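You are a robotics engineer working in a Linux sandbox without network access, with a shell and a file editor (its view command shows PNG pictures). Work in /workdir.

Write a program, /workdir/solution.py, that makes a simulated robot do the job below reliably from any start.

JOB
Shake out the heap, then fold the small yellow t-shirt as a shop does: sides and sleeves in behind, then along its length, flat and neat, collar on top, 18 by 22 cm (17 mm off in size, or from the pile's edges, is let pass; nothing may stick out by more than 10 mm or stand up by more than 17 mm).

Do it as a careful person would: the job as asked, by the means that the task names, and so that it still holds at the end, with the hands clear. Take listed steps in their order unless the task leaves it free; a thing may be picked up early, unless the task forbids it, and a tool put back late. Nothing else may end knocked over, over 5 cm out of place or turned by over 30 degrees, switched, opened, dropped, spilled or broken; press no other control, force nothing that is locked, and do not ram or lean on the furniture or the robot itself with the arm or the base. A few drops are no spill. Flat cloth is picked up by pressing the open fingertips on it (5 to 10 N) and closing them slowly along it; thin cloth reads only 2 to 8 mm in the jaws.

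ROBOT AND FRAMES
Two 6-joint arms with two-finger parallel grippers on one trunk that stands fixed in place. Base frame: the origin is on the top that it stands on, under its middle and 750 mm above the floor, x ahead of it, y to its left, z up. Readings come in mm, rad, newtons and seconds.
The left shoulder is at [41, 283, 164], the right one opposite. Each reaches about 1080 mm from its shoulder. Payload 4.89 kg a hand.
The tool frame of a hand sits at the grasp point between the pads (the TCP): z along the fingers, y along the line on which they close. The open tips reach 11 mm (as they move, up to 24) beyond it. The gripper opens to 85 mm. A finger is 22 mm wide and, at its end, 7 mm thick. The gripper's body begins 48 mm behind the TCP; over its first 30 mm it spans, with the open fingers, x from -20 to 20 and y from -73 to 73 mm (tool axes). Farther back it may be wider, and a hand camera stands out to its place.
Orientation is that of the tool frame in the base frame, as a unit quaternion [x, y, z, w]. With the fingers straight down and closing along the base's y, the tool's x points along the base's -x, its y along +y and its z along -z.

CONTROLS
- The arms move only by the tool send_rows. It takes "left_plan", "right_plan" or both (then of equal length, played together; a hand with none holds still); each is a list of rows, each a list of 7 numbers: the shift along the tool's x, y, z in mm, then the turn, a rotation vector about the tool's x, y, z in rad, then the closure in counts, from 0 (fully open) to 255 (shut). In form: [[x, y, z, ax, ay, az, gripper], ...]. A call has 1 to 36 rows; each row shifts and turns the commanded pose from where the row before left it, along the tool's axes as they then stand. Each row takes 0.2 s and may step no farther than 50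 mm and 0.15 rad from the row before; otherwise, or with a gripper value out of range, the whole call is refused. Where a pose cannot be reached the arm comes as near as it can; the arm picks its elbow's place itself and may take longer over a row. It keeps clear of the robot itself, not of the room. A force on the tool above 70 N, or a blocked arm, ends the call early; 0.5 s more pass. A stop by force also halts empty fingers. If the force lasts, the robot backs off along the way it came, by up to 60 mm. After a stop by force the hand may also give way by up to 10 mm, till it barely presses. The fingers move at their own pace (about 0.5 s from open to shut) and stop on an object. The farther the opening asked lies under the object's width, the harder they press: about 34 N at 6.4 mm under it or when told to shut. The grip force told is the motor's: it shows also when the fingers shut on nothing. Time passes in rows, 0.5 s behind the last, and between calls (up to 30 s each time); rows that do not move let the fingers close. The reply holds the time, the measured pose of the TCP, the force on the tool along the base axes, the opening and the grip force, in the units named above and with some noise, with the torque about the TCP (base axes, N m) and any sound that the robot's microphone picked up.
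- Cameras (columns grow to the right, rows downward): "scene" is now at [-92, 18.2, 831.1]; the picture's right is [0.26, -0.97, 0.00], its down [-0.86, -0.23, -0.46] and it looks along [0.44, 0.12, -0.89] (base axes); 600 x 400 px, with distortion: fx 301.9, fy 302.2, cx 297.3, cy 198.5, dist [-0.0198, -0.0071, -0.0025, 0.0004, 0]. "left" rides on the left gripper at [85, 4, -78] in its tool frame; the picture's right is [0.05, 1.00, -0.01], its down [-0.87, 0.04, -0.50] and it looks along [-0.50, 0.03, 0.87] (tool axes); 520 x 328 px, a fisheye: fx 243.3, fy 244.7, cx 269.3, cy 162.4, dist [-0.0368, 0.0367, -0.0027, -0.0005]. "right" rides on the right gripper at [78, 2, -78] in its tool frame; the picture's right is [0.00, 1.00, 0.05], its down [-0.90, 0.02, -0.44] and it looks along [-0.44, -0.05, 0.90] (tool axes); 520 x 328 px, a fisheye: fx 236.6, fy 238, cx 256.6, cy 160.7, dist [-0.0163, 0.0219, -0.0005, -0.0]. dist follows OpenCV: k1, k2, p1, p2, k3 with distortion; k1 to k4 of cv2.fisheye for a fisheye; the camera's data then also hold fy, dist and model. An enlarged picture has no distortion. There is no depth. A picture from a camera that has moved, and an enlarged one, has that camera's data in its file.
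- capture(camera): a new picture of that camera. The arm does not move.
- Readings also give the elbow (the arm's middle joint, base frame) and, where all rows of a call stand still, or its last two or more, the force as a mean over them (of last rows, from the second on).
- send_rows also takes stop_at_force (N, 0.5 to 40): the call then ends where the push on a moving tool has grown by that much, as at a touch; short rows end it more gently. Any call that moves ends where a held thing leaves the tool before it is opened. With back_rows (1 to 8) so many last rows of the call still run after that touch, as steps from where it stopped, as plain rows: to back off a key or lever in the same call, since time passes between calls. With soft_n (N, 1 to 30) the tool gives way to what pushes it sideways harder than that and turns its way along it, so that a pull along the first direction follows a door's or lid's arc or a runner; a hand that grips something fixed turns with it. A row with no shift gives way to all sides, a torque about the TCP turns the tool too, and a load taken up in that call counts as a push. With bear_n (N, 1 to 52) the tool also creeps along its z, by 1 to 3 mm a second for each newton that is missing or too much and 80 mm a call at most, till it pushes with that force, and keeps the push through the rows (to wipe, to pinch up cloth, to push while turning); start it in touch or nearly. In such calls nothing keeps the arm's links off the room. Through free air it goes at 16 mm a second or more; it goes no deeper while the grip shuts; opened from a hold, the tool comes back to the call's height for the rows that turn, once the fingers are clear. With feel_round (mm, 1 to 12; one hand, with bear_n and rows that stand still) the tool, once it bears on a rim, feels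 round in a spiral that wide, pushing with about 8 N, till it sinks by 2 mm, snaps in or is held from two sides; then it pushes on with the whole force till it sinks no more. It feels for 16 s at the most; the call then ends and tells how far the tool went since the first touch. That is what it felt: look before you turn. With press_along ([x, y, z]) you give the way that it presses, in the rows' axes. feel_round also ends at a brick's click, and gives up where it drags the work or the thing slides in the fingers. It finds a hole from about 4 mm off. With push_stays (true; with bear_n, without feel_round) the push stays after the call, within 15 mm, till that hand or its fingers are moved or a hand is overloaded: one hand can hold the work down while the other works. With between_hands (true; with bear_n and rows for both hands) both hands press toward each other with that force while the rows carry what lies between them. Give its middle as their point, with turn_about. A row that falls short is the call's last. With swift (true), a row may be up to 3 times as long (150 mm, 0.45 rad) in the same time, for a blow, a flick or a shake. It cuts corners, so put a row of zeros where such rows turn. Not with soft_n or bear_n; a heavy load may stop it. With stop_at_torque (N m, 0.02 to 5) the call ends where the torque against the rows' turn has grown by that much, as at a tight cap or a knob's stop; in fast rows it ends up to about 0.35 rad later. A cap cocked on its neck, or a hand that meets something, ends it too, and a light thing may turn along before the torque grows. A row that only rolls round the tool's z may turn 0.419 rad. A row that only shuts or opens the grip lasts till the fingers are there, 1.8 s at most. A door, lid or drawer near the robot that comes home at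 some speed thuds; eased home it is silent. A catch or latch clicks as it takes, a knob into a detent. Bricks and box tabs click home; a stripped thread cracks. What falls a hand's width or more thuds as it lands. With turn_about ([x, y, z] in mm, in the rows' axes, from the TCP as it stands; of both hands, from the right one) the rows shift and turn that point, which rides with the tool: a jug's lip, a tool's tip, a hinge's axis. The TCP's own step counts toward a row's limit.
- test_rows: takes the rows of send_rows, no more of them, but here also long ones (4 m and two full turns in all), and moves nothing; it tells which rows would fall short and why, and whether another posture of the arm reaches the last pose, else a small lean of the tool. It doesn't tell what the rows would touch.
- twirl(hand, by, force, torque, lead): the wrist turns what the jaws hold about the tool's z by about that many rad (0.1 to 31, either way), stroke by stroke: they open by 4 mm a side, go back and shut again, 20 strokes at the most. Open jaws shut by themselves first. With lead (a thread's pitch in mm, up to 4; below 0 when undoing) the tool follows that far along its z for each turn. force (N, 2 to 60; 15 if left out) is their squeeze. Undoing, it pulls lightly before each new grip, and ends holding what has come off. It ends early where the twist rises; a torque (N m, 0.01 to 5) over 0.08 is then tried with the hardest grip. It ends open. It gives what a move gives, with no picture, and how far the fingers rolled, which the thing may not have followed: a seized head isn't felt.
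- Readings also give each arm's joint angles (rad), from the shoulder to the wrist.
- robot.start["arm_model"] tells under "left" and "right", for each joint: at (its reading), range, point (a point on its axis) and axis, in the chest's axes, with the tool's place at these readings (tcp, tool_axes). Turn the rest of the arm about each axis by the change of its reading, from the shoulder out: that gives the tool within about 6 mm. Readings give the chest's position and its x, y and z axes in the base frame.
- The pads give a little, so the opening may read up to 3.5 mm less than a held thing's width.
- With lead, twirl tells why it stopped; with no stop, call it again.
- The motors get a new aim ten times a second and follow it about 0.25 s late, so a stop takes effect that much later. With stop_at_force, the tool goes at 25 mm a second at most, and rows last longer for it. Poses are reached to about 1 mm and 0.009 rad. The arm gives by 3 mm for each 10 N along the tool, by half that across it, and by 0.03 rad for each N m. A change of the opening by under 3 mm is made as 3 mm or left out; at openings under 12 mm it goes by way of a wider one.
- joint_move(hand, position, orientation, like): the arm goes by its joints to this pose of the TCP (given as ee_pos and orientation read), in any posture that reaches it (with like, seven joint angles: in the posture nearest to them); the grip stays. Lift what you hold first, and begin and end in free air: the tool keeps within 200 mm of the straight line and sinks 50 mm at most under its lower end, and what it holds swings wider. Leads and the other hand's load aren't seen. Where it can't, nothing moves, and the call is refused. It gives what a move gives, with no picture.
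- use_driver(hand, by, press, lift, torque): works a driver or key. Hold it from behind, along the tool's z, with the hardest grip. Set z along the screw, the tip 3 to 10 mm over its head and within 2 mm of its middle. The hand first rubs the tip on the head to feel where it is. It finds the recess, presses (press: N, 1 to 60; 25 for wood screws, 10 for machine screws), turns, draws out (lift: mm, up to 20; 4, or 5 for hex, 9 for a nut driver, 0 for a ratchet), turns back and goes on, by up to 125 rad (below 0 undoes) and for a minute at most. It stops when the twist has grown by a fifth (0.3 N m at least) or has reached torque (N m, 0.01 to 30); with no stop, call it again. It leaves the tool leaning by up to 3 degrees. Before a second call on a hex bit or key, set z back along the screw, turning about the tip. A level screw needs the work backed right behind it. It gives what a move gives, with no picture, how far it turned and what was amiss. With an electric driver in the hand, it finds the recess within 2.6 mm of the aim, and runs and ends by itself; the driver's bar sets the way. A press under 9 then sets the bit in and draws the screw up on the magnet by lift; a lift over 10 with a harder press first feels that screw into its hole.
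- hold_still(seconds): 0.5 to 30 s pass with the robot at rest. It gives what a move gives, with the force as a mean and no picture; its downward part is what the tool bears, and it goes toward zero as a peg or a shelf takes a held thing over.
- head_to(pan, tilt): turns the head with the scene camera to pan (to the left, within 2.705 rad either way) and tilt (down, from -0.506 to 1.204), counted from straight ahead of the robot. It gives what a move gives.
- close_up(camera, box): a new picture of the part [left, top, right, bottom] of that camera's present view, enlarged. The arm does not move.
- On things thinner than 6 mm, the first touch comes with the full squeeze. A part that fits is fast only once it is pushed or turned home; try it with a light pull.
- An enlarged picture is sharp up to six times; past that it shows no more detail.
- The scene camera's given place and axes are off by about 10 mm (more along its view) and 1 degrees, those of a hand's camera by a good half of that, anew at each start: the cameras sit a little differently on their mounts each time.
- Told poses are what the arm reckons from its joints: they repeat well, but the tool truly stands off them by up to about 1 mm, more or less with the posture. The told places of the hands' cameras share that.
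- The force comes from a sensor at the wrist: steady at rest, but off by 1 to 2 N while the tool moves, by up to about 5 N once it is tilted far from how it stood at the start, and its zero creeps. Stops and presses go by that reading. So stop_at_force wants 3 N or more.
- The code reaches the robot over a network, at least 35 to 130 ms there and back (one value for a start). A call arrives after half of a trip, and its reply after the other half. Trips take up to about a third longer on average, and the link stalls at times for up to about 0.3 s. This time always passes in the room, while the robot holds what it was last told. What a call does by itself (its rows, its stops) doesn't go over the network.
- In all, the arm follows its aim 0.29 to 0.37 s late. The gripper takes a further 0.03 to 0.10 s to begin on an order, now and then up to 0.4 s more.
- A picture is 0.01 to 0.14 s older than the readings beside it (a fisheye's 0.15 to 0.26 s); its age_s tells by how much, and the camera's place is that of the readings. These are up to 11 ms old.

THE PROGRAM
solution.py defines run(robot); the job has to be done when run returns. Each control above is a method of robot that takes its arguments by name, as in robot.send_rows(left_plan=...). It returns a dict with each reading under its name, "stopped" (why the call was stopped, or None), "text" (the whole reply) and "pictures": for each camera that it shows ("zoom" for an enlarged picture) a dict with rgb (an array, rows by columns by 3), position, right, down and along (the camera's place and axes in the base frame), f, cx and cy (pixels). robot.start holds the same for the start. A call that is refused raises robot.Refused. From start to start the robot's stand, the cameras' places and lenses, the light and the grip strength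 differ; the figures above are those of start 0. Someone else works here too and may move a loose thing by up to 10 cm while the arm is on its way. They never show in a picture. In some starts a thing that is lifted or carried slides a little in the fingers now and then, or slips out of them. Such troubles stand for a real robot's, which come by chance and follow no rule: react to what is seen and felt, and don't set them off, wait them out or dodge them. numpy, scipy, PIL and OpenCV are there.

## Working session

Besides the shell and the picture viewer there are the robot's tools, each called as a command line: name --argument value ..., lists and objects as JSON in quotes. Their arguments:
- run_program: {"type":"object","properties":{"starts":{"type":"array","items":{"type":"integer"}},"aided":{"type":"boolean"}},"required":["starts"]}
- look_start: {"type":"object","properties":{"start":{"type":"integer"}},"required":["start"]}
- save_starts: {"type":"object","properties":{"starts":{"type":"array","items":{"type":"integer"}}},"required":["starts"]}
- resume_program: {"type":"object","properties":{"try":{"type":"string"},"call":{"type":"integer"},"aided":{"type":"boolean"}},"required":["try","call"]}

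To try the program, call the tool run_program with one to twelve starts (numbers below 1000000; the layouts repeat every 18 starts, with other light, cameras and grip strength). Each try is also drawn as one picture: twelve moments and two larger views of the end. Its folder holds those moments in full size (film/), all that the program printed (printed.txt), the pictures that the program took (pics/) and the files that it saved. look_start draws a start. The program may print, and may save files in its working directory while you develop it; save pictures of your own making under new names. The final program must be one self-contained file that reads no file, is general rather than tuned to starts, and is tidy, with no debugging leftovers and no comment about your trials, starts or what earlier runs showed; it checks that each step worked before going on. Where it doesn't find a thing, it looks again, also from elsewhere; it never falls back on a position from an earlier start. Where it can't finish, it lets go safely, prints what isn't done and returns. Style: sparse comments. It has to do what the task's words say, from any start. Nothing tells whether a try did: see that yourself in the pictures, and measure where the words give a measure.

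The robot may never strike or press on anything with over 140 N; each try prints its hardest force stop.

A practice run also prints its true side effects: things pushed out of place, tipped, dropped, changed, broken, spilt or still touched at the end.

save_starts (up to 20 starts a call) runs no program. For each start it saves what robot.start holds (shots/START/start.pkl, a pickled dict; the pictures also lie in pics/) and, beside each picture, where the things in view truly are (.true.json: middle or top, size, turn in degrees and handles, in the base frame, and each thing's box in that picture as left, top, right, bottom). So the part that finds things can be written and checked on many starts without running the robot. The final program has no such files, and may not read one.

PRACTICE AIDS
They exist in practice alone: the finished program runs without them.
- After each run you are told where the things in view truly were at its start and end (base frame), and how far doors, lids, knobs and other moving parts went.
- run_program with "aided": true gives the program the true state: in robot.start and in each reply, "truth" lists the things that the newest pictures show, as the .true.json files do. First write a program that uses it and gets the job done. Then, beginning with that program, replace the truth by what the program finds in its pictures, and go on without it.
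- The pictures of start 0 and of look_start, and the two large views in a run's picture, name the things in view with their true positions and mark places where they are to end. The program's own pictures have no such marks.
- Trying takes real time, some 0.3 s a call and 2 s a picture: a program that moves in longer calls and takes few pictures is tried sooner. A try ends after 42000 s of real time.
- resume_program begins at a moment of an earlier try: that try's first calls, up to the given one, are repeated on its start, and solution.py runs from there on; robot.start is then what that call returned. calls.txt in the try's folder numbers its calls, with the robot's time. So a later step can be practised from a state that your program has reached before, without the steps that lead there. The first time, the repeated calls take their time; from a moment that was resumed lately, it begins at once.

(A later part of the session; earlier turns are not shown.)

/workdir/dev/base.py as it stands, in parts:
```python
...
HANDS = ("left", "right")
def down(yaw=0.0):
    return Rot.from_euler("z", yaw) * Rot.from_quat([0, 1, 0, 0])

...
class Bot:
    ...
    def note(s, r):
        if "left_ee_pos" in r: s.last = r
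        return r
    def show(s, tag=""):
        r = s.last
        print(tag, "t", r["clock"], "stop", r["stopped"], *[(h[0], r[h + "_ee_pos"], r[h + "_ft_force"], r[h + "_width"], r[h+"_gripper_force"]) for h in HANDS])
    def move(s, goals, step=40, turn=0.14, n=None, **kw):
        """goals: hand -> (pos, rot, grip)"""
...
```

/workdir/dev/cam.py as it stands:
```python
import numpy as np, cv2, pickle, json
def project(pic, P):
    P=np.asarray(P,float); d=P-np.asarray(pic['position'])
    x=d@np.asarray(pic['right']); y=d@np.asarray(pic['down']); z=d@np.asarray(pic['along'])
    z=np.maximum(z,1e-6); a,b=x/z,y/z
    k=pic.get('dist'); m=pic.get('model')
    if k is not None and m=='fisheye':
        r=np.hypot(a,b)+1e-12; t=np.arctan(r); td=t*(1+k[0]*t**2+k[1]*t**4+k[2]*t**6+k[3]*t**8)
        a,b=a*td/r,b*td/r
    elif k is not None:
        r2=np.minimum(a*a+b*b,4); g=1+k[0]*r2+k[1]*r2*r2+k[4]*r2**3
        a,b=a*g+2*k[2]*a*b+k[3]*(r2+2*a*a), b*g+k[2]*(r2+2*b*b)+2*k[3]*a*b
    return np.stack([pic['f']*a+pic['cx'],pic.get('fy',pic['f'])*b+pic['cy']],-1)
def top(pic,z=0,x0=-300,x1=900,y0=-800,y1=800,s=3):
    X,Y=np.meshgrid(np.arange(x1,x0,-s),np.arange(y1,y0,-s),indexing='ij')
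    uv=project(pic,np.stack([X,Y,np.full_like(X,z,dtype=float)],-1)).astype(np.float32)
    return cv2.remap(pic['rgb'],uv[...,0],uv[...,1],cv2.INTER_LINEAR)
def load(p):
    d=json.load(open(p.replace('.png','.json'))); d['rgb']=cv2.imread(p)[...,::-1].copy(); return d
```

```bash
cd /workdir; ls -R runs/003_start0; cat runs/003_start0/calls.txt | cut -c1-250; head -70 runs/003_start0/printed.txt | cut -c1-400
```

```text
runs/003_start0:
calls.txt
film
film.png
pics
printed.txt
solution.py

runs/003_start0/film:
00_0s.png
01_0s.png
02_8s.png
03_8s.png
04_8s.png
05_14s.png
06_14s.png
07_15s.png
08_15s.png
09_15s.png
10_18s.png
11_18s.png

runs/003_start0/pics:
000_left.json
000_left.png
000_right.json
000_right.png
000_scene.json
000_scene.png
001_zoom.json
001_zoom.png
003_left.json
003_left.png
011_scene.json
011_scene.png
013_zoom.json
013_zoom.png
1 0.1 s close_up
2 2.4 s send_rows
3 2.5 s capture
4 4.2 s send_rows
5 7.6 s send_rows
6 10.5 s send_rows
7 13.8 s send_rows
8 15.0 s head_to
9 15.1 s capture
10 17.7 s hold_still
11 17.8 s close_up
[{'name': 'small yellow t-shirt', 'centre': [333.0, 21.0, 22.0], 'corners': [[259.0, 123.0, -2.0], [227.0, 40.0, -8.0], [426.0, -58.0, -6.0], [444.0, -4.0, -6.0]], 'top_z': 101.0, 'own_corners': [[409.0, 45.0, -8.0], [341.0, 18.0, -9.0], [262.0, 104.0, -9.0], [405.0, -40.0, -9.0]], 'lies_open': 0.21, 'neck': [247.0, 22.0, -5.0]}]
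4.94 times; it has an f, cx and cy of its own {'zoom': {'position': array([-92. ,  18.2, 831.1]), 'right': array([ 0.2584, -0.966 ,  0.    ]), 'down': array([-0.8586, -0.2296, -0.4584]), 'along': array([ 0.4428,  0.1184, -0.8887]), 'f': 1492.7, 'cx': 137.8, 'cy': 189.9, 'age_s': 0.042, 'rgb': (396, 600, 3)}} 0.7148115634918213
clock: 2.4
left_ee_pos: [332.0, 20.4, 249.7]
left_orientation: [0.0, 1.0, 0.0, -0.001]
left_ft_force: [0.9, 0.3, 0.0]
left_moment: [-0.06, 0.13, -0.01]
left_width: 85.1
left_gripper_force: 0.0
left_joint angles: [0.691, -0.035, 0.0, 1.855, 1.819, 1.571, 0.691]
left_elbow: [44.2, 424.0, 588.9]
right_ee_pos: [600.6, -171.5, 290.6]
right_orientation: [0.0, 1.0, 0.0, 0.0]
right_ft_force: [-0.1, -0.2, -0.1]
right_moment: [0.02, 0.0, 0.0]
right_width: 85.1
right_gripper_force: 0.0
right_joint angles: [0.204, 0.215, 0.0, 1.475, 1.689, 1.571, 0.204]
right_elbow: [148.1, -395.0, 579.1]
left joints allow a turn about the tool's z of: [3.665, -2.269]
chest position: [-0.1, 0.0, 164.0]
chest axes: [[1.0, 0.0, 0.0], [0.0, 1.0, 0.0], [0.0, 0.0, 1.0]]
head pan, tilt: [0.262, 1.094] [] 2.374030351638794
 t 4.2 stop None ('l', [333.8, 21.8, 80.5], [0.2, 0.3, 0.5], 65.1, 0.0) ('r', [600.7, -171.4, 290.6], [0.3, 0.0, -0.4], 85.1, 0.2)
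clock: 7.6
left_ee_pos: [334.9, 20.7, 24.6]
left_orientation: [0.0, 1.0, -0.001, 0.001]
left_ft_force: [-0.2, 0.4, 2.8]
left_moment: [-0.07, -0.01, -0.01]
left_width: 65.6
left_gripper_force: 1.0
left_joint angles: [0.688, 0.286, 0.0, 2.18, 2.468, 1.571, 0.688]
left_elbow: [147.9, 339.2, 572.0]
right_ee_pos: [600.7, -171.4, 290.6]
right_orientation: [0.0, 1.0, 0.0, 0.0]
right_ft_force: [-0.3, -0.1, -0.1]
right_moment: [0.01, -0.03, 0.0]
right_width: 85.1
right_gripper_force: 0.1
right_joint angles: [0.204, 0.215, 0.0, 1.475, 1.689, 1.571, 0.204]
right_elbow: [148.1, -395.0, 579.1]
left joints allow a turn about the tool's z of: [3.665, -2.269]
chest position: [-0.1, 0.0, 164.0]
chest axes: [[1.0, 0.0, 0.0], [0.0, 1.0, 0.0], [0.0, 0.0, 1.0]]
head pan, tilt: [0.262, 1.094]
stopped in row 14 (left hand): the force on the tool changed by as much as was asked; the commanded pose now lies on the row's line, as far along as the tool got
44.09007668495178 t 7.6 stop stopped in row 14 (left hand): the force on the tool changed by as much as was asked; the commanded pose now lies on the row's line, as far along as the tool got ('l', [334.9, 20.7, 24.6], [-0.2, 0.4, 2.8], 65.6, 1.0) ('r', [600.7, -171.4, 290.6], [-0.3, -0.1, -0.1], 85.1, 0.1)
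98.41651391983032 t 10.5 stop None ('l', [334.7, 21.3, 33.8], [0.0, 0.0, 1.4], 14.7, 34.3) ('r', [600.7, -171.4, 290.6], [0.2, 0.1, -0.1], 85.1, 0.1)
153.2421395778656 t 13.8 stop None ('l', [348.7, 2.0, 519.6], [-0.1, 0.0, -1.2], 14.7, 33.8) ('r', [600.7, -171.4, 290.5], [-0.1, -0.3, 0.2], 85.1, 0.1)
clock: 15.0
left_ee_pos: [348.6, 2.0, 519.5]
left_orientation: [-0.001, 1.0, -0.002, 0.001]
left_ft_force: [-0.1, 0.5, -0.9]
left_moment: [-0.08, -0.02, 0.01]
left_width: 14.7
left_gripper_force: 33.9
left_joint angles: [0.698, 0.089, 0.0, 1.023, 1.115, 1.569, 0.7]
left_elbow: [83.9, 391.1, 586.9]
right_ee_pos: [600.7, -171.4, 290.6]
right_orientation: [0.0, 1.0, 0.0, 0.0]
right_ft_force: [0.0, -0.2, 0.4]
right_moment: [0.02, 0.0, 0.01]
right_width: 85.1
right_gripper_force: 0.0
right_joint angles: [0.204, 0.215, 0.0, 1.475, 1.689, 1.571, 0.204]
right_elbow: [148.1, -395.0, 579.1]
chest position: [-0.1, 0.0, 164.0]
chest axes: [[1.0, 0.0, 0.0], [0.0, 1.0, 0.0], [0.0, 0.0, 1.0]]
head pan, tilt: [0.0, 0.852] []
[{'name': 'small yellow t-shirt', 'centre': [352.0, 5.0, 468.0], 'corners': [[265.0, 73.0, 436.0], [245.0, -10.0, 445.0], [476.0, 0.0, 394.0], [461.0, 35.0, 450.0]], 'top_z': 542.0, 'own_corners': [[410.0, 47.0, 400.0], [358.0, 4.0, 482.0], [270.0, 57.0, 425.0], [419.0, -17.0, 326.0]], 'lies_open': 0.15, 'neck': [251.0, 1.0, 449.0]}] 172.53069829940796
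```

View /workdir/runs/003_start0/film.png

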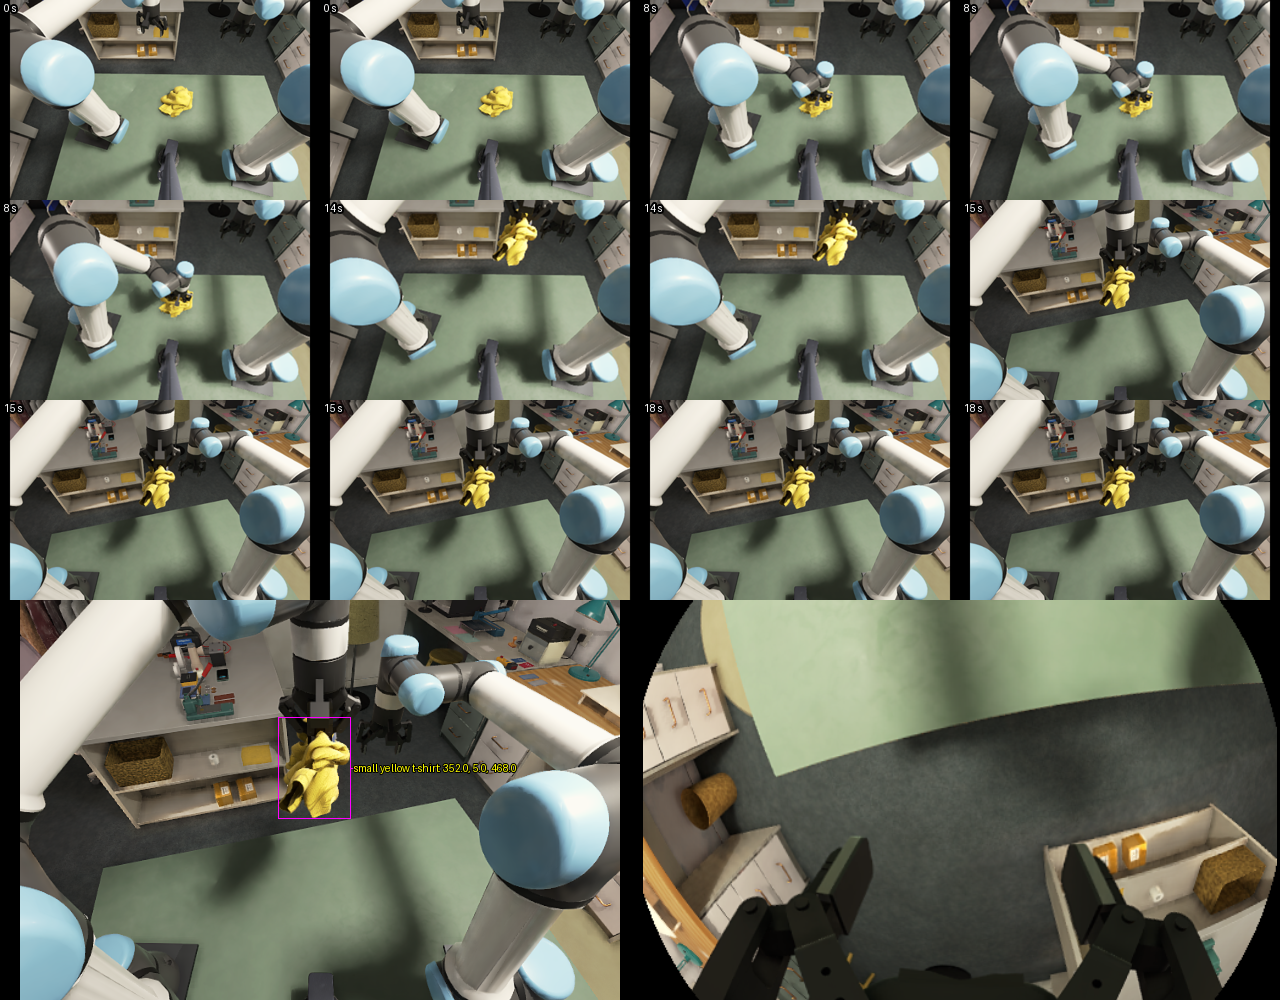

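```bash
cd /workdir && cat > dev/mont.py <<'E'
import sys,cv2,numpy as np,glob,os
def mont(files,out,cols=3,w=600,h=400):
    ims=[]
    for f in files:
        im=cv2.imread(f) if isinstance(f,str) else f
        s=min(w/im.shape[1],h/im.shape[0]); im=cv2.resize(im,None,fx=s,fy=s,interpolation=cv2.INTER_AREA if s<1 else cv2.INTER_CUBIC)[:h,:w]
        c=np.zeros((h,w,3),np.uint8); c[:im.shape[0],:im.shape[1]]=im
        if isinstance(f,str):
            t=os.path.basename(f)[:-4]
            cv2.putText(c,t,(4,14),0,.45,(0,0,0),3); cv2.putText(c,t,(4,14),0,.45,(255,255,255),1)
        ims.append(c)
    cols=min(cols,len(ims))
    while len(ims)%cols: ims.append(ims[0]*0)
    cv2.imwrite(out,np.vstack([np.hstack(ims[i:i+cols]) for i in range(0,len(ims),cols)]))
if __name__=='__main__':
    a=sys.argv
    mont(a[4:],'/workdir/m1.png',int(a[1]),int(a[2]),int(a[3]))
E
python3 dev/mont.py 3 600 400 runs/003_start0/pics/{001_zoom,003_left,013_zoom}.png
```

```text
(no output)
```

View /workdir/m1.png

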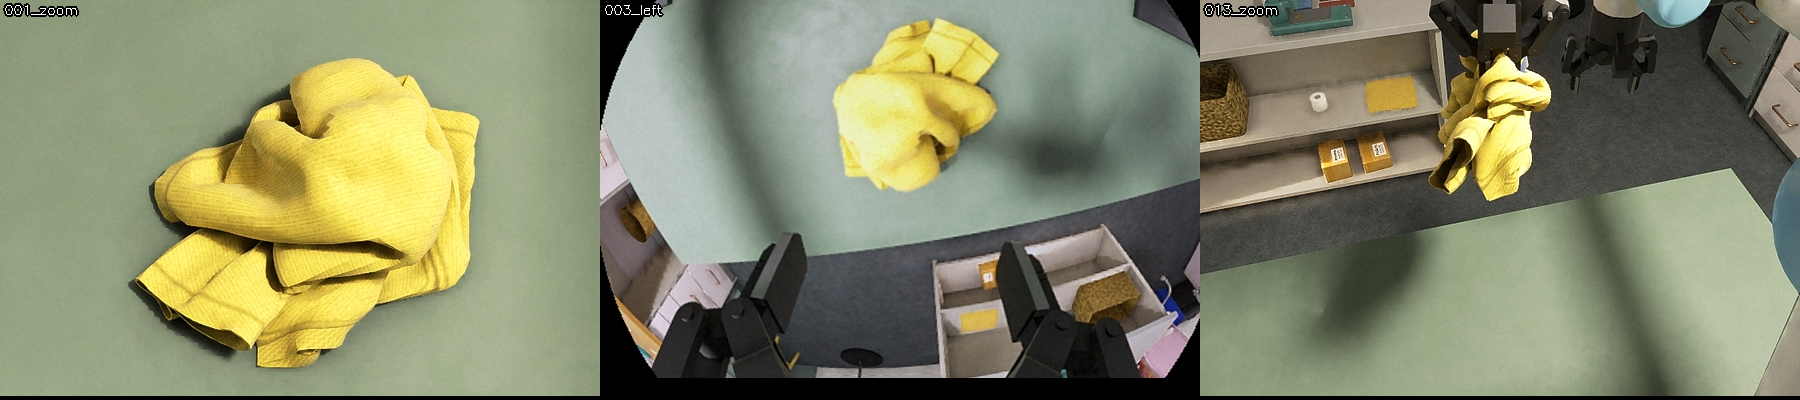

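```bash
cd /workdir && cat > dev/e2.py <<'E'
def project(pic, P):
    d = np.asarray(P, float) - pic["position"]
    return np.array([pic["f"] * (d @ pic["right"]) / (d @ pic["along"]) + pic["cx"], pic["f"] * (d @ pic["down"]) / (d @ pic["along"]) + pic["cy"]])
def run(robot):
    b = Bot(robot)
    t0=time.time(); print("begin", t0)
    c = np.array(robot.start["truth"][0]["centre"])
    pic = robot.start["pictures"]["scene"]
    u, v = project(pic, c); k = pic["f"]/300
    robot.close_up(camera="scene", box=[int(u-75*k), int(v-50*k), int(u+75*k), int(v+50*k)])
    b.move({"left": ([c[0]-60, c[1]+230, 250], down(0), 255)}); b.show(time.time()-t0)
    b.move({"left": ([c[0]-60, c[1]+230, 45], down(0), 255)}); b.show(time.time()-t0)
    b.move({"left": ([c[0]-60, c[1]+230, 0], down(0), 255)}, step=2, stop_at_force=4); b.show(time.time()-t0)
    b.note(robot.hold_still(seconds=0.5)); b.show(time.time()-t0)
    b.move({"left": ([c[0]-60, c[1]+230, 60], down(0), 255)}); b.show(time.time()-t0)
    print("end", time.time())
E
cat dev/base.py dev/e2.py > solution.py
```

```text
(no output)
```

run_program --starts '[1,2,3,4,5,6,7,8,9,10,13,16]' --aided true

```text
start 1: the program ran to its end; ended at 18 s after 7 calls; force stops 0; side effects: none; picture: runs/004_start1/film.png
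truly, at the start (base frame, mm): small yellow t-shirt middle [262.0, 23.0, 33.0], its own corners (two of the hem, then the upper outer ends) [[321.0, 12.0, -1.0], [270.0, 0.0, 11.0], [210.0, 85.0, -2.0], [273.0, -64.0, 3.0]], the middle of its top edge [184.0, 32.0, -1.0], 18% lying open
truly, at the end (base frame, mm): small yellow t-shirt middle [262.0, 23.0, 33.0], its own corners (two of the hem, then the upper outer ends) [[321.0, 12.0, -1.0], [270.0, 0.0, 11.0], [210.0, 85.0, -2.0], [273.0, -64.0, 3.0]], the middle of its top edge [184.0, 32.0, -1.0], 18% lying open
begin 1799054689.236488
3.138749599456787 t 2.5 stop None ('l', [201.8, 253.2, 249.5], [0.3, 0.2, 0.1], 0.0, 19.2) ('r', [616.8, -213.7, 247.2], [0.0, -0.1, -0.1], 85.1, 0.1)
4.6812920570373535 t 4.2 stop None ('l', [202.0, 253.3, 101.0], [-0.1, 0.4, 0.1], 0.0, 19.2) ('r', [616.9, -213.9, 247.2], [0.0, 0.0, 0.1], 85.1, 0.0)
15.223032712936401 t 15.7 stop None ('l', [201.9, 253.4, 100.8], [0.2, 0.1, 0.3], 0.0, 18.7) ('r', [616.9, -214.0, 247.2], [0.2, -0.2, -0.1], 85.1, 0.0)
16.204578399658203 t 16.8 stop None ('l', [201.9, 253.4, 100.8], [0.1, 0.2, 0.2], 0.0, 19.6) ('r', [616.9, -214.0, 247.2], [0.1, -0.1, -0.1], 85.1, 0.0)
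17.060935974121094 t 17.6 stop None ('l', [201.9, 253.4, 100.7], [-0.1, 0.2, 0.2], 0.0, 19.3) ('r', [616.9, -214.0, 247.2], [0.2, -0.1, 0.0], 85.1, 0.2)
end 1799054706.2974865

start 2: the program ran to its end; ended at 10 s after 6 calls; force stops 0; side effects: none; picture: runs/004_start2/film.png
truly, at the start (base frame, mm): small yellow t-shirt middle [384.0, 10.0, 27.0], its own corners (two of the hem, then the upper outer ends) [[448.0, -37.0, -4.0], [387.0, 2.0, -4.0], [410.0, 117.0, -4.0], [376.0, -84.0, -4.0]], the middle of its top edge [335.0, 81.0, 0.0], 21% lying open
truly, at the end (base frame, mm): small yellow t-shirt middle [384.0, 10.0, 27.0], its own corners (two of the hem, then the upper outer ends) [[448.0, -37.0, -4.0], [387.0, 2.0, -4.0], [410.0, 117.0, -4.0], [376.0, -84.0, -4.0]], the middle of its top edge [335.0, 81.0, 0.0], 21% lying open
begin 1799054742.5032687
2.7208495140075684 t 2.4 stop None ('l', [323.8, 239.9, 250.3], [0.7, -0.7, 0.1], 0.0, 16.7) ('r', [670.1, -301.3, 237.8], [-0.3, 0.4, 0.3], 85.1, 0.1)
4.524258136749268 t 4.4 stop None ('l', [323.2, 240.3, 44.9], [0.2, -0.2, 0.4], 0.0, 17.6) ('r', [670.0, -301.4, 237.9], [0.0, 0.1, 0.2], 85.1, 0.1)
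7.697504997253418 t 8.0 stop stopped in row 15 (left hand): the force on the tool changed by as much as was asked; the commanded pose now lies on the row's line, as far along as the tool got ('l', [324.5, 240.2, 18.9], [0.3, -0.5, 0.7], 0.0, 16.6) ('r', [670.1, -301.4, 237.9], [0.3, -0.6, 0.2], 85.1, 0.1)
9.156631231307983 t 9.1 stop None ('l', [324.5, 240.2, 18.9], [0.0, -0.4, 0.5], 0.0, 17.0) ('r', [670.1, -301.4, 237.9], [0.1, -0.2, 0.1], 85.1, 0.1)
10.334506750106812 t 10.2 stop None ('l', [322.9, 240.2, 59.2], [0.2, -0.3, -0.4], 0.0, 16.4) ('r', [670.1, -301.3, 237.8], [0.3, 0.0, 0.1], 85.1, 0.1)
end 1799054752.8378286

start 3: the program ran to its end; ended at 9 s after 6 calls; force stops 0; side effects: none; picture: runs/004_start3/film.png
truly, at the start (base frame, mm): small yellow t-shirt middle [361.0, -33.0, 29.0], its own corners (two of the hem, then the upper outer ends) [[410.0, -25.0, -1.0], [398.0, -14.0, -1.0], [306.0, 44.0, -1.0], [446.0, -38.0, -1.0]], the middle of its top edge [346.0, -34.0, 3.0], 18% lying open
truly, at the end (base frame, mm): small yellow t-shirt middle [361.0, -33.0, 29.0], its own corners (two of the hem, then the upper outer ends) [[410.0, -25.0, -1.0], [398.0, -14.0, -1.0], [306.0, 44.0, -1.0], [446.0, -38.0, -1.0]], the middle of its top edge [346.0, -34.0, 3.0], 18% lying open
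begin 1799054696.02352
2.8603944778442383 t 2.1 stop None ('l', [301.2, 197.8, 249.5], [0.2, 0.2, 0.4], 0.0, 24.1) ('r', [555.5, -330.7, 276.5], [0.1, 0.2, -0.1], 85.2, 0.0)
4.7383058071136475 t 4.0 stop None ('l', [300.1, 197.2, 45.6], [-0.1, 0.0, 0.9], 0.0, 24.2) ('r', [555.5, -330.7, 276.6], [0.0, 0.0, 0.1], 85.2, 0.1)
7.979788303375244 t 7.4 stop stopped in row 14 (left hand): the force on the tool changed by as much as was asked; the commanded pose now lies on the row's line, as far along as the tool got ('l', [301.0, 197.1, 21.4], [0.1, 0.1, 1.4], 0.0, 24.0) ('r', [555.5, -330.7, 276.5], [0.2, -0.1, 0.0], 85.2, 0.0)
9.420871496200562 t 8.5 stop None ('l', [301.0, 197.1, 21.4], [-0.2, 0.0, 1.3], 0.0, 24.0) ('r', [555.5, -330.7, 276.5], [0.2, -0.1, 0.1], 85.2, 0.1)
10.309310913085938 t 9.3 stop None ('l', [300.6, 197.1, 60.4], [0.2, 0.8, 0.0], 0.0, 24.2) ('r', [555.6, -330.9, 276.5], [-0.1, 0.1, -0.2], 85.2, 0.1)
end 1799054706.3329031

start 4: the program ran to its end; ended at 9 s after 6 calls; force stops 0; side effects: none; picture: runs/004_start4/film.png
truly, at the start (base frame, mm): small yellow t-shirt middle [380.0, -68.0, 33.0], its own corners (two of the hem, then the upper outer ends) [[361.0, 9.0, -2.0], [381.0, -71.0, 13.0], [313.0, -100.0, 23.0], [438.0, -88.0, -2.0]], the middle of its top edge [282.0, -81.0, 1.0], 15% lying open
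truly, at the end (base frame, mm): small yellow t-shirt middle [380.0, -68.0, 33.0], its own corners (two of the hem, then the upper outer ends) [[361.0, 9.0, -2.0], [381.0, -71.0, 13.0], [313.0, -100.0, 23.0], [438.0, -88.0, -2.0]], the middle of its top edge [282.0, -81.0, 1.0], 15% lying open
begin 1799054727.1084504
2.805727958679199 t 2.2 stop None ('l', [319.0, 161.7, 250.3], [-0.2, 0.0, -0.3], 0.0, 31.8) ('r', [537.2, -348.3, 306.6], [0.2, 0.4, -0.2], 85.1, 0.0)
4.874482154846191 t 4.1 stop None ('l', [319.4, 162.9, 45.1], [0.3, -0.4, -0.1], 0.0, 31.8) ('r', [537.1, -348.3, 306.7], [0.2, 0.2, 0.0], 85.1, 0.0)
8.429240703582764 t 7.5 stop stopped in row 14 (left hand): the force on the tool changed by as much as was asked; the commanded pose now lies on the row's line, as far along as the tool got ('l', [319.5, 162.3, 20.6], [-0.2, -0.3, 1.1], 0.0, 31.9) ('r', [537.1, -348.4, 306.6], [-0.2, 0.1, 0.3], 85.1, 0.1)
9.991615295410156 t 8.5 stop None ('l', [319.5, 162.3, 20.6], [-0.3, 0.5, 0.6], 0.0, 31.7) ('r', [537.1, -348.3, 306.6], [-0.1, -0.2, -0.1], 85.1, 0.1)
10.955203294754028 t 9.4 stop None ('l', [319.5, 162.2, 59.7], [-0.4, -0.8, -0.3], 0.0, 31.7) ('r', [537.2, -348.3, 306.6], [-0.2, 0.4, -0.2], 85.1, 0.0)
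end 1799054738.0637038

start 5: the program ran to its end; ended at 18 s after 7 calls; force stops 0; side effects: none; picture: runs/004_start5/film.png
truly, at the start (base frame, mm): small yellow t-shirt middle [235.0, 4.0, 20.0], its own corners (two of the hem, then the upper outer ends) [[310.0, 58.0, -5.0], [235.0, 27.0, 24.0], [188.0, 110.0, -6.0], [282.0, -69.0, -6.0]], the middle of its top edge [147.0, 37.0, -1.0], 20% lying open
truly, at the end (base frame, mm): small yellow t-shirt middle [235.0, 4.0, 20.0], its own corners (two of the hem, then the upper outer ends) [[310.0, 58.0, -5.0], [235.0, 27.0, 24.0], [188.0, 110.0, -6.0], [282.0, -69.0, -6.0]], the middle of its top edge [147.0, 37.0, -1.0], 20% lying open
begin 1799054693.1090758
3.8127059936523438 t 3.3 stop None ('l', [174.6, 234.1, 250.1], [0.1, -0.3, 0.2], 0.0, 30.9) ('r', [529.9, -184.4, 253.1], [0.1, 0.2, 0.1], 85.1, 0.0)
5.871477842330933 t 5.1 stop None ('l', [173.4, 234.4, 95.3], [0.2, 0.1, 0.1], 0.0, 31.1) ('r', [529.8, -184.4, 253.1], [0.3, 0.0, 0.2], 85.1, 0.0)
17.44200086593628 t 16.3 stop None ('l', [173.2, 234.3, 94.2], [-0.1, -0.1, 0.3], 0.0, 31.4) ('r', [529.9, -184.4, 253.1], [-0.2, -0.2, 0.1], 85.1, 0.1)
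18.503139972686768 t 17.4 stop None ('l', [173.2, 234.3, 94.2], [0.0, 0.0, -0.1], 0.0, 31.1) ('r', [529.9, -184.5, 253.1], [0.2, 0.3, -0.1], 85.1, 0.1)
19.476088523864746 t 18.4 stop None ('l', [173.2, 234.3, 94.2], [0.0, -0.2, -0.2], 0.0, 31.3) ('r', [529.9, -184.5, 253.1], [0.1, -0.1, 0.0], 85.1, 0.1)
end 1799054712.5852177

start 6: the program ran to its end; ended at 10 s after 6 calls; force stops 0; side effects: none; picture: runs/004_start6/film.png
truly, at the start (base frame, mm): small yellow t-shirt middle [352.0, 19.0, 24.0], its own corners (two of the hem, then the upper outer ends) [[292.0, -31.0, -6.0], [344.0, 19.0, -6.0], [451.0, -30.0, -7.0], [263.0, 49.0, -7.0]], the middle of its top edge [433.0, 51.0, -3.0], 20% lying open
truly, at the end (base frame, mm): small yellow t-shirt middle [352.0, 19.0, 24.0], its own corners (two of the hem, then the upper outer ends) [[292.0, -31.0, -6.0], [344.0, 19.0, -6.0], [451.0, -30.0, -7.0], [263.0, 49.0, -7.0]], the middle of its top edge [433.0, 51.0, -3.0], 20% lying open
begin 1799054741.6183727
2.354177236557007 t 2.1 stop None ('l', [291.5, 248.9, 248.9], [0.0, -0.2, 0.3], 0.0, 26.0) ('r', [499.8, -254.8, 291.9], [-0.2, 0.1, 0.0], 85.3, 0.0)
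4.120816230773926 t 4.0 stop None ('l', [291.8, 250.4, 45.4], [0.2, -0.4, 0.6], 0.0, 25.4) ('r', [499.8, -254.9, 291.9], [0.2, 0.2, 0.0], 85.3, 0.1)
7.572830438613892 t 7.9 stop stopped in row 17 (left hand): the force on the tool changed by as much as was asked; the commanded pose now lies on the row's line, as far along as the tool got ('l', [292.5, 248.9, 16.3], [-0.5, -0.4, 1.2], 0.0, 26.1) ('r', [499.9, -254.9, 291.9], [0.0, 0.2, 0.0], 85.3, 0.1)
8.867453575134277 t 8.9 stop None ('l', [292.5, 248.9, 16.3], [-0.9, -0.5, 0.9], 0.0, 25.6) ('r', [499.8, -254.9, 291.9], [-0.1, 0.2, 0.2], 85.3, 0.2)
9.906120538711548 t 10.0 stop None ('l', [291.8, 248.7, 59.9], [0.0, -0.2, -0.3], 0.0, 25.8) ('r', [499.8, -254.8, 291.9], [0.1, 0.3, -0.1], 85.3, 0.0)
end 1799054751.5245442

start 7: the program ran to its end; ended at 10 s after 6 calls; force stops 0; side effects: none; picture: runs/004_start7/film.png
truly, at the start (base frame, mm): small yellow t-shirt middle [305.0, 3.0, 26.0], its own corners (two of the hem, then the upper outer ends) [[310.0, -102.0, -2.0], [311.0, -39.0, 5.0], [404.0, -86.0, -3.0], [229.0, 88.0, -3.0]], the middle of its top edge [390.0, -25.0, 4.0], 20% lying open
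truly, at the end (base frame, mm): small yellow t-shirt middle [305.0, 3.0, 26.0], its own corners (two of the hem, then the upper outer ends) [[310.0, -102.0, -2.0], [311.0, -39.0, 5.0], [404.0, -86.0, -3.0], [229.0, 88.0, -3.0]], the middle of its top edge [390.0, -25.0, 4.0], 20% lying open
begin 1799054666.6910086
2.955465316772461 t 2.3 stop None ('l', [244.5, 233.2, 250.3], [0.6, 0.0, 0.0], 0.0, 32.4) ('r', [651.2, -354.6, 262.7], [0.1, 0.0, 0.1], 85.3, 0.0)
5.138638734817505 t 4.1 stop None ('l', [246.2, 233.3, 44.8], [-0.1, 0.0, 0.6], 0.0, 32.5) ('r', [651.1, -354.6, 262.8], [0.0, -0.1, 0.0], 85.3, 0.0)
9.13335108757019 t 7.7 stop stopped in row 15 (left hand): the force on the tool changed by as much as was asked; the commanded pose now lies on the row's line, as far along as the tool got ('l', [244.5, 233.4, 19.8], [-0.1, 0.0, 0.8], 0.0, 32.2) ('r', [651.2, -354.7, 262.7], [0.1, 0.0, -0.2], 85.3, 0.1)
11.09426474571228 t 8.8 stop None ('l', [244.4, 233.4, 19.8], [0.0, 0.1, 0.6], 0.0, 32.4) ('r', [651.2, -354.7, 262.7], [0.0, 0.0, -0.4], 85.3, 0.0)
12.627966165542603 t 9.8 stop None ('l', [244.9, 233.4, 60.1], [0.2, -0.3, -0.2], 0.0, 31.9) ('r', [651.2, -354.6, 262.7], [0.1, 0.0, -0.3], 85.3, 0.0)
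end 1799054679.3190365

start 8: the program ran to its end; ended at 11 s after 6 calls; force stops 0; side effects: none; picture: runs/004_start8/film.png
truly, at the start (base frame, mm): small yellow t-shirt middle [402.0, 53.0, 20.0], its own corners (two of the hem, then the upper outer ends) [[395.0, -6.0, -4.0], [418.0, 32.0, 13.0], [480.0, -12.0, -7.0], [273.0, 41.0, -7.0]], the middle of its top edge [456.0, 66.0, -7.0], 21% lying open
truly, at the end (base frame, mm): small yellow t-shirt middle [402.0, 53.0, 20.0], its own corners (two of the hem, then the upper outer ends) [[395.0, -6.0, -4.0], [418.0, 32.0, 13.0], [480.0, -12.0, -7.0], [273.0, 41.0, -7.0]], the middle of its top edge [456.0, 66.0, -7.0], 21% lying open
begin 1799054724.0462403
2.8346567153930664 t 2.5 stop None ('l', [340.7, 283.2, 249.8], [0.7, -0.2, -0.2], 0.0, 29.6) ('r', [660.0, -280.3, 298.6], [0.2, 0.0, 0.0], 85.3, 0.0)
4.688974618911743 t 4.4 stop None ('l', [343.0, 283.1, 45.4], [-0.2, -0.3, 0.2], 0.0, 28.9) ('r', [660.0, -280.6, 298.7], [0.3, 0.0, 0.2], 85.3, 0.1)
8.706144094467163 t 8.5 stop stopped in row 18 (left hand): the force on the tool changed by as much as was asked; the commanded pose now lies on the row's line, as far along as the tool got ('l', [343.2, 283.1, 15.4], [0.2, 0.5, 1.1], 0.0, 30.2) ('r', [660.1, -280.6, 298.6], [0.1, -0.2, -0.2], 85.3, 0.0)
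10.231914281845093 t 9.6 stop None ('l', [343.2, 283.1, 15.4], [0.4, 0.4, 1.0], 0.0, 30.1) ('r', [660.1, -280.6, 298.6], [0.3, -0.1, 0.1], 85.3, 0.1)
11.542135000228882 t 10.7 stop None ('l', [341.9, 283.2, 59.5], [0.4, 0.2, -0.7], 0.0, 29.9) ('r', [660.1, -280.6, 298.6], [0.3, 0.0, -0.2], 85.3, 0.1)
end 1799054735.5884361

start 9: the program ran to its end; ended at 10 s after 6 calls; force stops 0; side effects: none; picture: runs/004_start9/film.png
truly, at the start (base frame, mm): small yellow t-shirt middle [420.0, 11.0, 25.0], its own corners (two of the hem, then the upper outer ends) [[497.0, 19.0, -3.0], [438.0, 34.0, -3.0], [376.0, 88.0, -3.0], [469.0, -80.0, -4.0]], the middle of its top edge [327.0, 19.0, 1.0], 21% lying open
truly, at the end (base frame, mm): small yellow t-shirt middle [420.0, 11.0, 25.0], its own corners (two of the hem, then the upper outer ends) [[497.0, 19.0, -3.0], [438.0, 34.0, -3.0], [376.0, 88.0, -3.0], [469.0, -80.0, -4.0]], the middle of its top edge [327.0, 19.0, 1.0], 21% lying open
begin 1799054733.4296193
2.808773994445801 t 2.2 stop None ('l', [359.9, 241.0, 249.8], [0.4, 0.7, 0.1], 0.0, 26.0) ('r', [511.1, -230.7, 330.0], [-0.1, -0.3, 0.2], 85.1, 0.0)
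4.631688833236694 t 4.1 stop None ('l', [359.5, 240.8, 45.4], [-0.2, 0.2, 0.2], 0.0, 25.9) ('r', [511.1, -230.7, 330.0], [0.0, 0.1, 0.2], 85.1, 0.0)
7.9086432456970215 t 7.8 stop stopped in row 16 (left hand): the force on the tool changed by as much as was asked; the commanded pose now lies on the row's line, as far along as the tool got ('l', [360.3, 241.0, 19.4], [0.0, 0.5, 0.9], 0.0, 26.1) ('r', [511.1, -230.8, 330.0], [-0.1, 0.3, -0.1], 85.1, 0.0)
9.185745477676392 t 8.9 stop None ('l', [360.2, 241.0, 19.4], [0.1, 0.5, 0.6], 0.0, 26.0) ('r', [511.1, -230.8, 330.0], [-0.1, -0.1, 0.2], 85.1, 0.1)
10.261715173721313 t 10.0 stop None ('l', [359.8, 241.0, 59.9], [0.2, 0.4, -0.2], 0.0, 26.1) ('r', [511.1, -230.7, 330.0], [-0.1, -0.1, -0.2], 85.1, 0.0)
end 1799054743.6913905

start 10: the program ran to its end; ended at 21 s after 7 calls; force stops 0; side effects: none; picture: runs/004_start10/film.png
truly, at the start (base frame, mm): small yellow t-shirt middle [280.0, 56.0, 22.0], its own corners (two of the hem, then the upper outer ends) [[238.0, 84.0, -2.0], [215.0, 54.0, -2.0], [261.0, -51.0, -2.0], [187.0, 127.0, -2.0]], the middle of its top edge [313.0, 16.0, -2.0], 21% lying open
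truly, at the end (base frame, mm): small yellow t-shirt middle [280.0, 56.0, 22.0], its own corners (two of the hem, then the upper outer ends) [[238.0, 84.0, -2.0], [215.0, 54.0, -2.0], [261.0, -51.0, -2.0], [187.0, 127.0, -2.0]], the middle of its top edge [313.0, 16.0, -2.0], 21% lying open
begin 1799054759.1328099
3.3164989948272705 t 3.2 stop None ('l', [219.7, 287.1, 249.8], [0.3, 0.1, 0.0], 0.0, 29.8) ('r', [638.3, -188.5, 246.3], [0.2, -0.1, 0.0], 85.1, 0.0)
4.819390535354614 t 4.8 stop None ('l', [219.1, 285.5, 128.0], [0.1, 0.3, 0.2], 0.0, 30.1) ('r', [638.3, -188.6, 246.4], [0.0, 0.0, -0.1], 85.1, 0.0)
17.236504793167114 t 19.4 stop None ('l', [219.1, 285.8, 126.9], [0.0, 0.3, 0.3], 0.0, 29.7) ('r', [638.3, -188.6, 246.4], [0.1, -0.1, -0.1], 85.1, 0.0)
18.421669960021973 t 20.5 stop None ('l', [219.1, 285.8, 126.9], [0.0, 0.3, 0.3], 0.0, 29.5) ('r', [638.3, -188.6, 246.4], [0.0, 0.0, 0.0], 85.1, 0.1)
19.269055604934692 t 21.4 stop None ('l', [219.1, 285.8, 126.9], [0.1, 0.2, 0.6], 0.0, 29.5) ('r', [638.3, -188.6, 246.4], [0.0, -0.1, -0.1], 85.1, 0.0)
end 1799054778.4019208

start 13: the program ran to its end; ended at 18 s after 7 calls; force stops 0; side effects: none; picture: runs/004_start13/film.png
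truly, at the start (base frame, mm): small yellow t-shirt middle [253.0, 15.0, 19.0], its own corners (two of the hem, then the upper outer ends) [[191.0, 31.0, -3.0], [259.0, 7.0, 18.0], [202.0, -96.0, -3.0], [257.0, 146.0, -3.0]], the middle of its top edge [304.0, -63.0, -3.0], 24% lying open
truly, at the end (base frame, mm): small yellow t-shirt middle [253.0, 15.0, 19.0], its own corners (two of the hem, then the upper outer ends) [[191.0, 31.0, -3.0], [259.0, 7.0, 18.0], [202.0, -96.0, -3.0], [257.0, 146.0, -3.0]], the middle of its top edge [304.0, -63.0, -3.0], 24% lying open
begin 1799054726.9907346
3.2321319580078125 t 2.9 stop None ('l', [193.2, 245.4, 249.6], [0.6, -0.3, -0.4], 0.0, 30.2) ('r', [550.0, -110.5, 299.4], [0.0, 0.0, -0.2], 85.2, 0.1)
5.0741965770721436 t 4.6 stop None ('l', [193.6, 244.3, 98.2], [-0.1, 0.7, 0.2], 0.0, 30.6) ('r', [550.0, -110.5, 299.4], [0.0, 0.4, 0.3], 85.2, 0.1)
16.475441217422485 t 15.8 stop None ('l', [193.5, 244.4, 97.1], [-0.3, 0.1, 0.7], 0.0, 30.4) ('r', [550.0, -110.5, 299.4], [0.1, 0.4, 0.0], 85.2, 0.0)
17.478764057159424 t 16.9 stop None ('l', [193.5, 244.4, 97.1], [0.0, 0.4, 0.2], 0.0, 30.7) ('r', [550.0, -110.5, 299.4], [-0.2, 0.1, -0.1], 85.2, 0.1)
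18.367469787597656 t 17.8 stop None ('l', [193.5, 244.4, 97.1], [0.1, 0.5, 0.2], 0.0, 30.4) ('r', [550.0, -110.5, 299.4], [-0.1, 0.1, -0.2], 85.2, 0.1)
end 1799054745.3582692

start 16: the program ran to its end; ended at 18 s after 7 calls; force stops 0; side effects: none; picture: runs/004_start16/film.png
truly, at the start (base frame, mm): small yellow t-shirt middle [281.0, 40.0, 24.0], its own corners (two of the hem, then the upper outer ends) [[194.0, 104.0, -4.0], [261.0, 63.0, -4.0], [272.0, 5.0, -4.0], [299.0, 95.0, -2.0]], the middle of its top edge [378.0, 39.0, -3.0], 21% lying open
truly, at the end (base frame, mm): small yellow t-shirt middle [281.0, 40.0, 24.0], its own corners (two of the hem, then the upper outer ends) [[194.0, 104.0, -4.0], [261.0, 63.0, -4.0], [272.0, 5.0, -4.0], [299.0, 95.0, -2.0]], the middle of its top edge [378.0, 39.0, -3.0], 21% lying open
begin 1799054680.2028098
3.042956829071045 t 2.4 stop None ('l', [220.7, 270.3, 249.3], [0.3, 0.0, 0.2], 0.0, 27.1) ('r', [551.4, -105.1, 300.2], [0.0, 0.0, 0.0], 85.0, 0.0)
4.801262140274048 t 4.2 stop None ('l', [220.0, 270.1, 99.3], [0.1, 0.1, 0.8], 0.0, 27.3) ('r', [551.4, -105.2, 300.2], [-0.1, 0.1, 0.0], 85.0, 0.0)
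16.282997131347656 t 15.7 stop None ('l', [219.9, 270.0, 99.5], [0.3, -0.1, 0.8], 0.0, 27.8) ('r', [551.4, -105.2, 300.2], [-0.2, 0.2, 0.2], 85.0, 0.1)
17.308995723724365 t 16.8 stop None ('l', [219.9, 270.0, 99.5], [0.4, -0.1, 0.9], 0.0, 27.3) ('r', [551.4, -105.2, 300.2], [0.1, 0.0, 0.2], 85.0, 0.1)
18.32195496559143 t 17.7 stop None ('l', [219.9, 270.0, 99.5], [0.3, 0.0, 0.9], 0.0, 27.2) ('r', [551.4, -105.2, 300.2], [0.0, 0.1, -0.3], 85.0, 0.1)
end 1799054698.5248206
```

```bash
cd /workdir; python3 dev/mont.py 4 480 320 runs/004_start{1,2,3,4,5,6,7,8,9,10,13,16}/pics/001_zoom.png
```

```text
(no output)
```

View /workdir/m1.png

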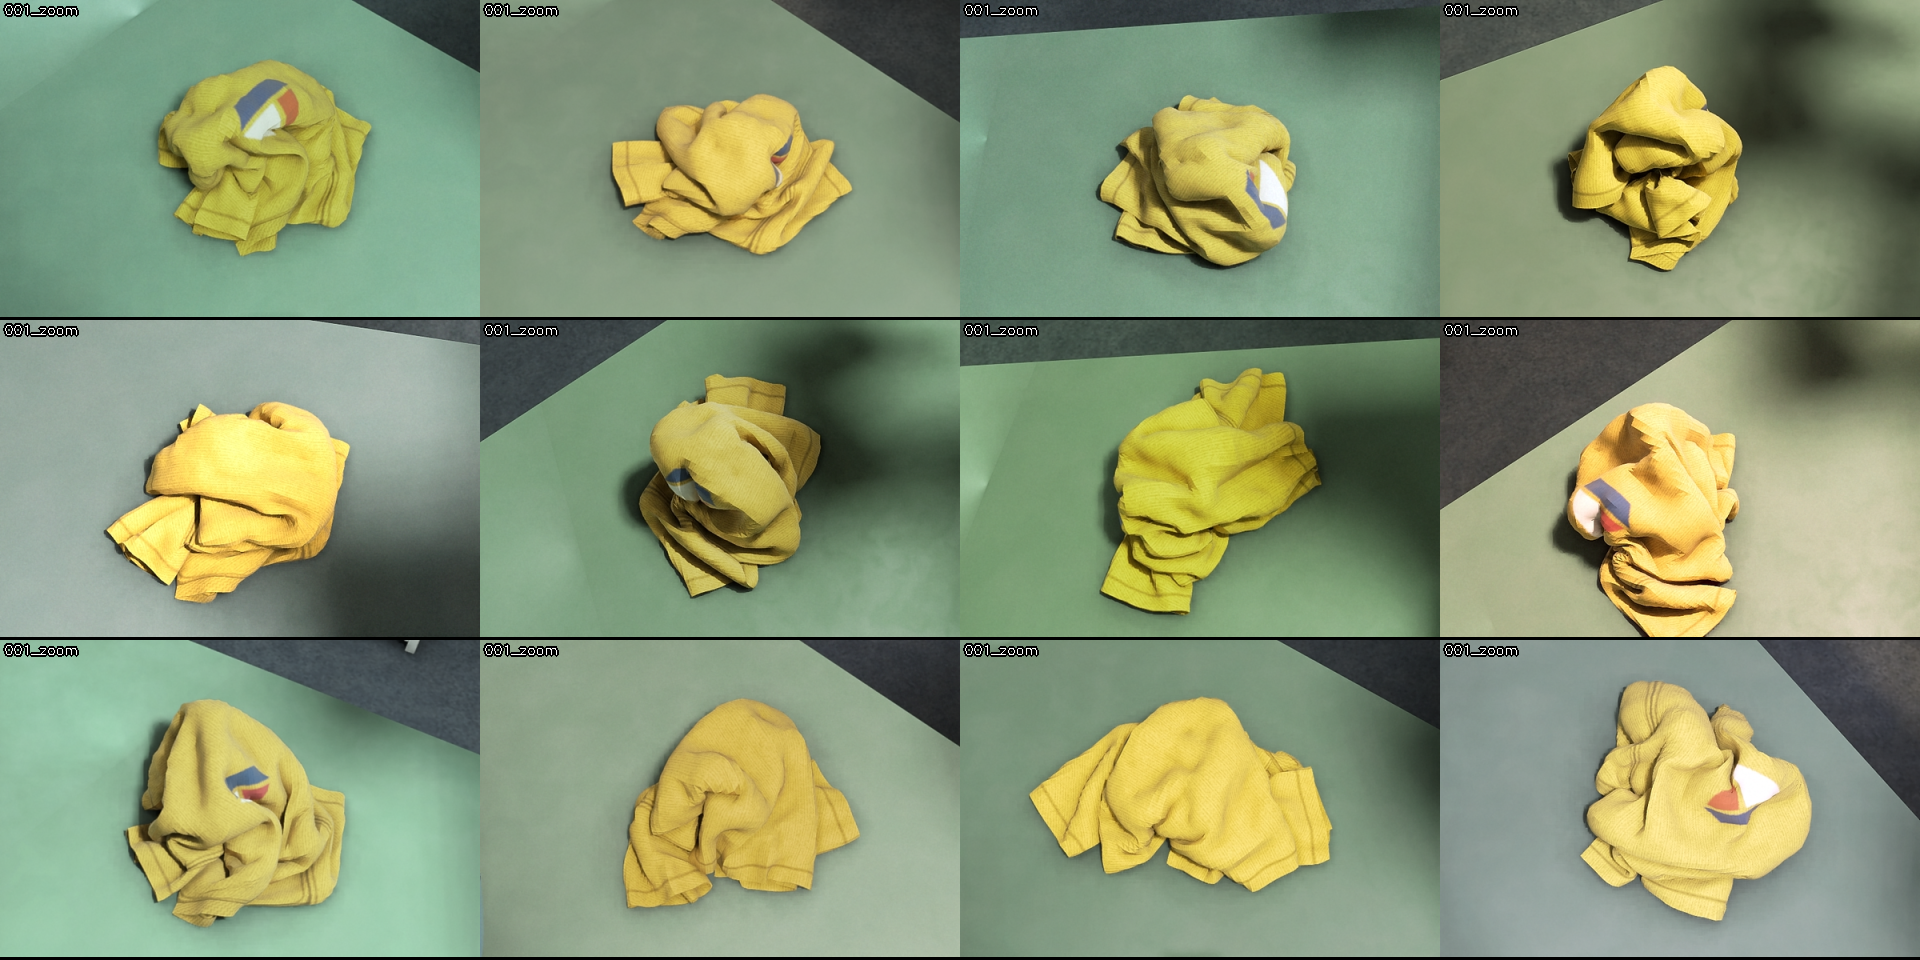

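```bash
cd /workdir && cat > dev/kin.py <<'E'
import numpy as np, pickle
from scipy.spatial.transform import Rotation as Rot
def rodr(a, t):
    K = np.array([[0, -a[2], a[1]], [a[2], 0, -a[0]], [-a[1], a[0], 0]])
    return np.eye(3) + np.sin(t) * K + (1 - np.cos(t)) * K @ K
class Arm:
    def __init__(s, m, chest):
        keep = [0, 1, 3, 4, 5, 6]
        s.at = np.array(m["at"])[keep]; s.range = np.array(m["range"])[keep]
        s.point = np.array(m["point"])[keep] + chest; s.axis = np.array(m["axis"])[keep]
        s.axis /= np.linalg.norm(s.axis, axis=1)[:, None]
        s.tcp = np.array(m["tcp"]) + chest; s.axes = np.array(m["tool_axes"]).T
    def fk(s, q):
        R, t = np.eye(3), np.zeros(3); P, A = [], []
        for p, a, d in zip(s.point, s.axis, q - s.at):
            P.append(R @ p + t); A.append(R @ a)
            r = rodr(a, d); t = t + R @ (p - r @ p); R = R @ r
        return R @ s.tcp + t, R @ s.axes, np.array(P), np.array(A)
    def ik(s, p, R, q):
        q = q.copy()
        for _ in range(40):
            t, M, P, A = s.fk(q)
            e = np.r_[(p - t) / 300, Rot.from_matrix(R @ M.T).as_rotvec()]
            if np.abs(e).max() < 2e-3: return q
            J = np.vstack([np.cross(A, t - P).T / 300, A.T])
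            d = np.linalg.solve(J.T @ J + 1e-3 * np.eye(6), J.T @ e)
            q = np.clip(q + d * min(1, 0.5 / np.abs(d).max()), s.range[:, 0], s.range[:, 1])
        return None
if __name__ == "__main__":
    import sys; sys.path.insert(0,'dev')
    from base import *
    d = pickle.load(open('shots/0/start.pkl', 'rb'))
    for h in HANDS:
        a = Arm(d['arm_model'][h], np.array([0, 0, 164.]))
        print(np.round(a.fk(np.array([0,0,np.pi/2,np.pi/2,np.pi/2,0]))[2],1), a.fk(np.array([0,0,np.pi/2,np.pi/2,np.pi/2,0]))[0], np.round(a.fk(np.array([0,0,np.pi/2,np.pi/2,np.pi/2,0]))[3],2))
    a = Arm(d['arm_model']['left'], np.array([0, 0, 164.]))
    for z in (20, 500, 600):
        print(z)
        for x in range(800, -50, -50):
            print('%4d' % x, ''.join('#' if a.ik(np.array([x, y, z]), down(-.5).as_matrix(), a.at) is not None else '.' for y in range(600, -650, -50)))
E
python3 dev/kin.py
```

```text
[[ 60.  420.  164. ]
 [ 60.  282.  164. ]
 [ 59.9 413.  589. ]
 [451.9 413.  589.1]
 [452.  286.  589.1]
 [552.  286.  489. ]] [551.92099242 286.00645473 347.04375805] [[ 0.  0. -1.]
 [-0.  1.  0.]
 [-0.  1. -0.]
 [ 0. -1.  0.]
 [ 1.  0. -0.]
 [ 0.  0.  1.]]
[[  60.  -420.   164. ]
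 [  60.  -282.   164. ]
 [  59.9 -413.   589. ]
 [ 452.  -413.   589.1]
 [ 452.  -286.   589.1]
 [ 552.  -286.   489.1]] [ 551.9434959  -285.98011091  347.10339413] [[ 0.  0.  1.]
 [ 0.  1.  0.]
 [ 0.  1. -0.]
 [-0. -1. -0.]
 [-1.  0. -0.]
 [ 0.  0. -1.]]
20
 800 ###############..........
 750 ################.........
 700 #################........
 650 ##################.......
 600 ###################......
 550 ####################.....
 500 ####################.....
 450 #####################....
 400 #####################....
 350 ######################...
 300 ######################...
 250 ##....################...
 200 #......###############...
 150 ........##############...
 100 ........###############..
  50 ........###############..
   0 ........##############...
500
 800 .........................
 750 ...##....................
 700 #########................
 650 ###########..............
 600 #############............
 550 ##############...........
 500 ###############..........
 450 ################.........
 400 ################.........
 350 #################........
 300 #################........
 250 #################........
 200 ##################.......
 150 ##....############.......
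 100 #......###########.......
  50 #......###########.......
   0 ......############.......
600
 800 .........................
 750 .........................
 700 .........................
 650 .........................
 600 ########.................
 550 ##########...............
 500 ###########..............
 450 ############.............
 400 #############............
 350 ##############...........
 300 ###############..........
 250 ###############..........
 200 ###############..........
 150 ##....#########..........
 100 #......#########.........
  50 #......#########.........
   0 ......#########..........
```

```bash
cd /workdir && python3 -c "
import sys; sys.path.insert(0,'dev')
from cam import *
ims=[]
for i in [0,1,4,6,8,9,14,5]:
    d=pickle.load(open(f'shots/{i}/start.pkl','rb'))
    t=cv2.GaussianBlur(top(d['pictures']['scene'],x0=-100,x1=800,y0=-600,y1=600,s=4),(0,0),.7).astype(float)+6
    R,G,B=t[...,0],t[...,1],t[...,2]
    y=(R-B)/(R+B); g=(2*G-R-B)/(2*G+R+B)
    f=lambda v,a,b: cv2.applyColorMap(np.clip((v-a)/(b-a)*255,0,255).astype(np.uint8),cv2.COLORMAP_JET)
    ims.append(np.hstack([(t[...,::-1]-6).astype(np.uint8),f(y,-.2,.6),f(g,-.05,.2)]))
cv2.imwrite('m1.png',np.vstack([np.hstack(ims[i:i+2]) for i in range(0,8,2)]))
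"
```

```text
(no output)
```

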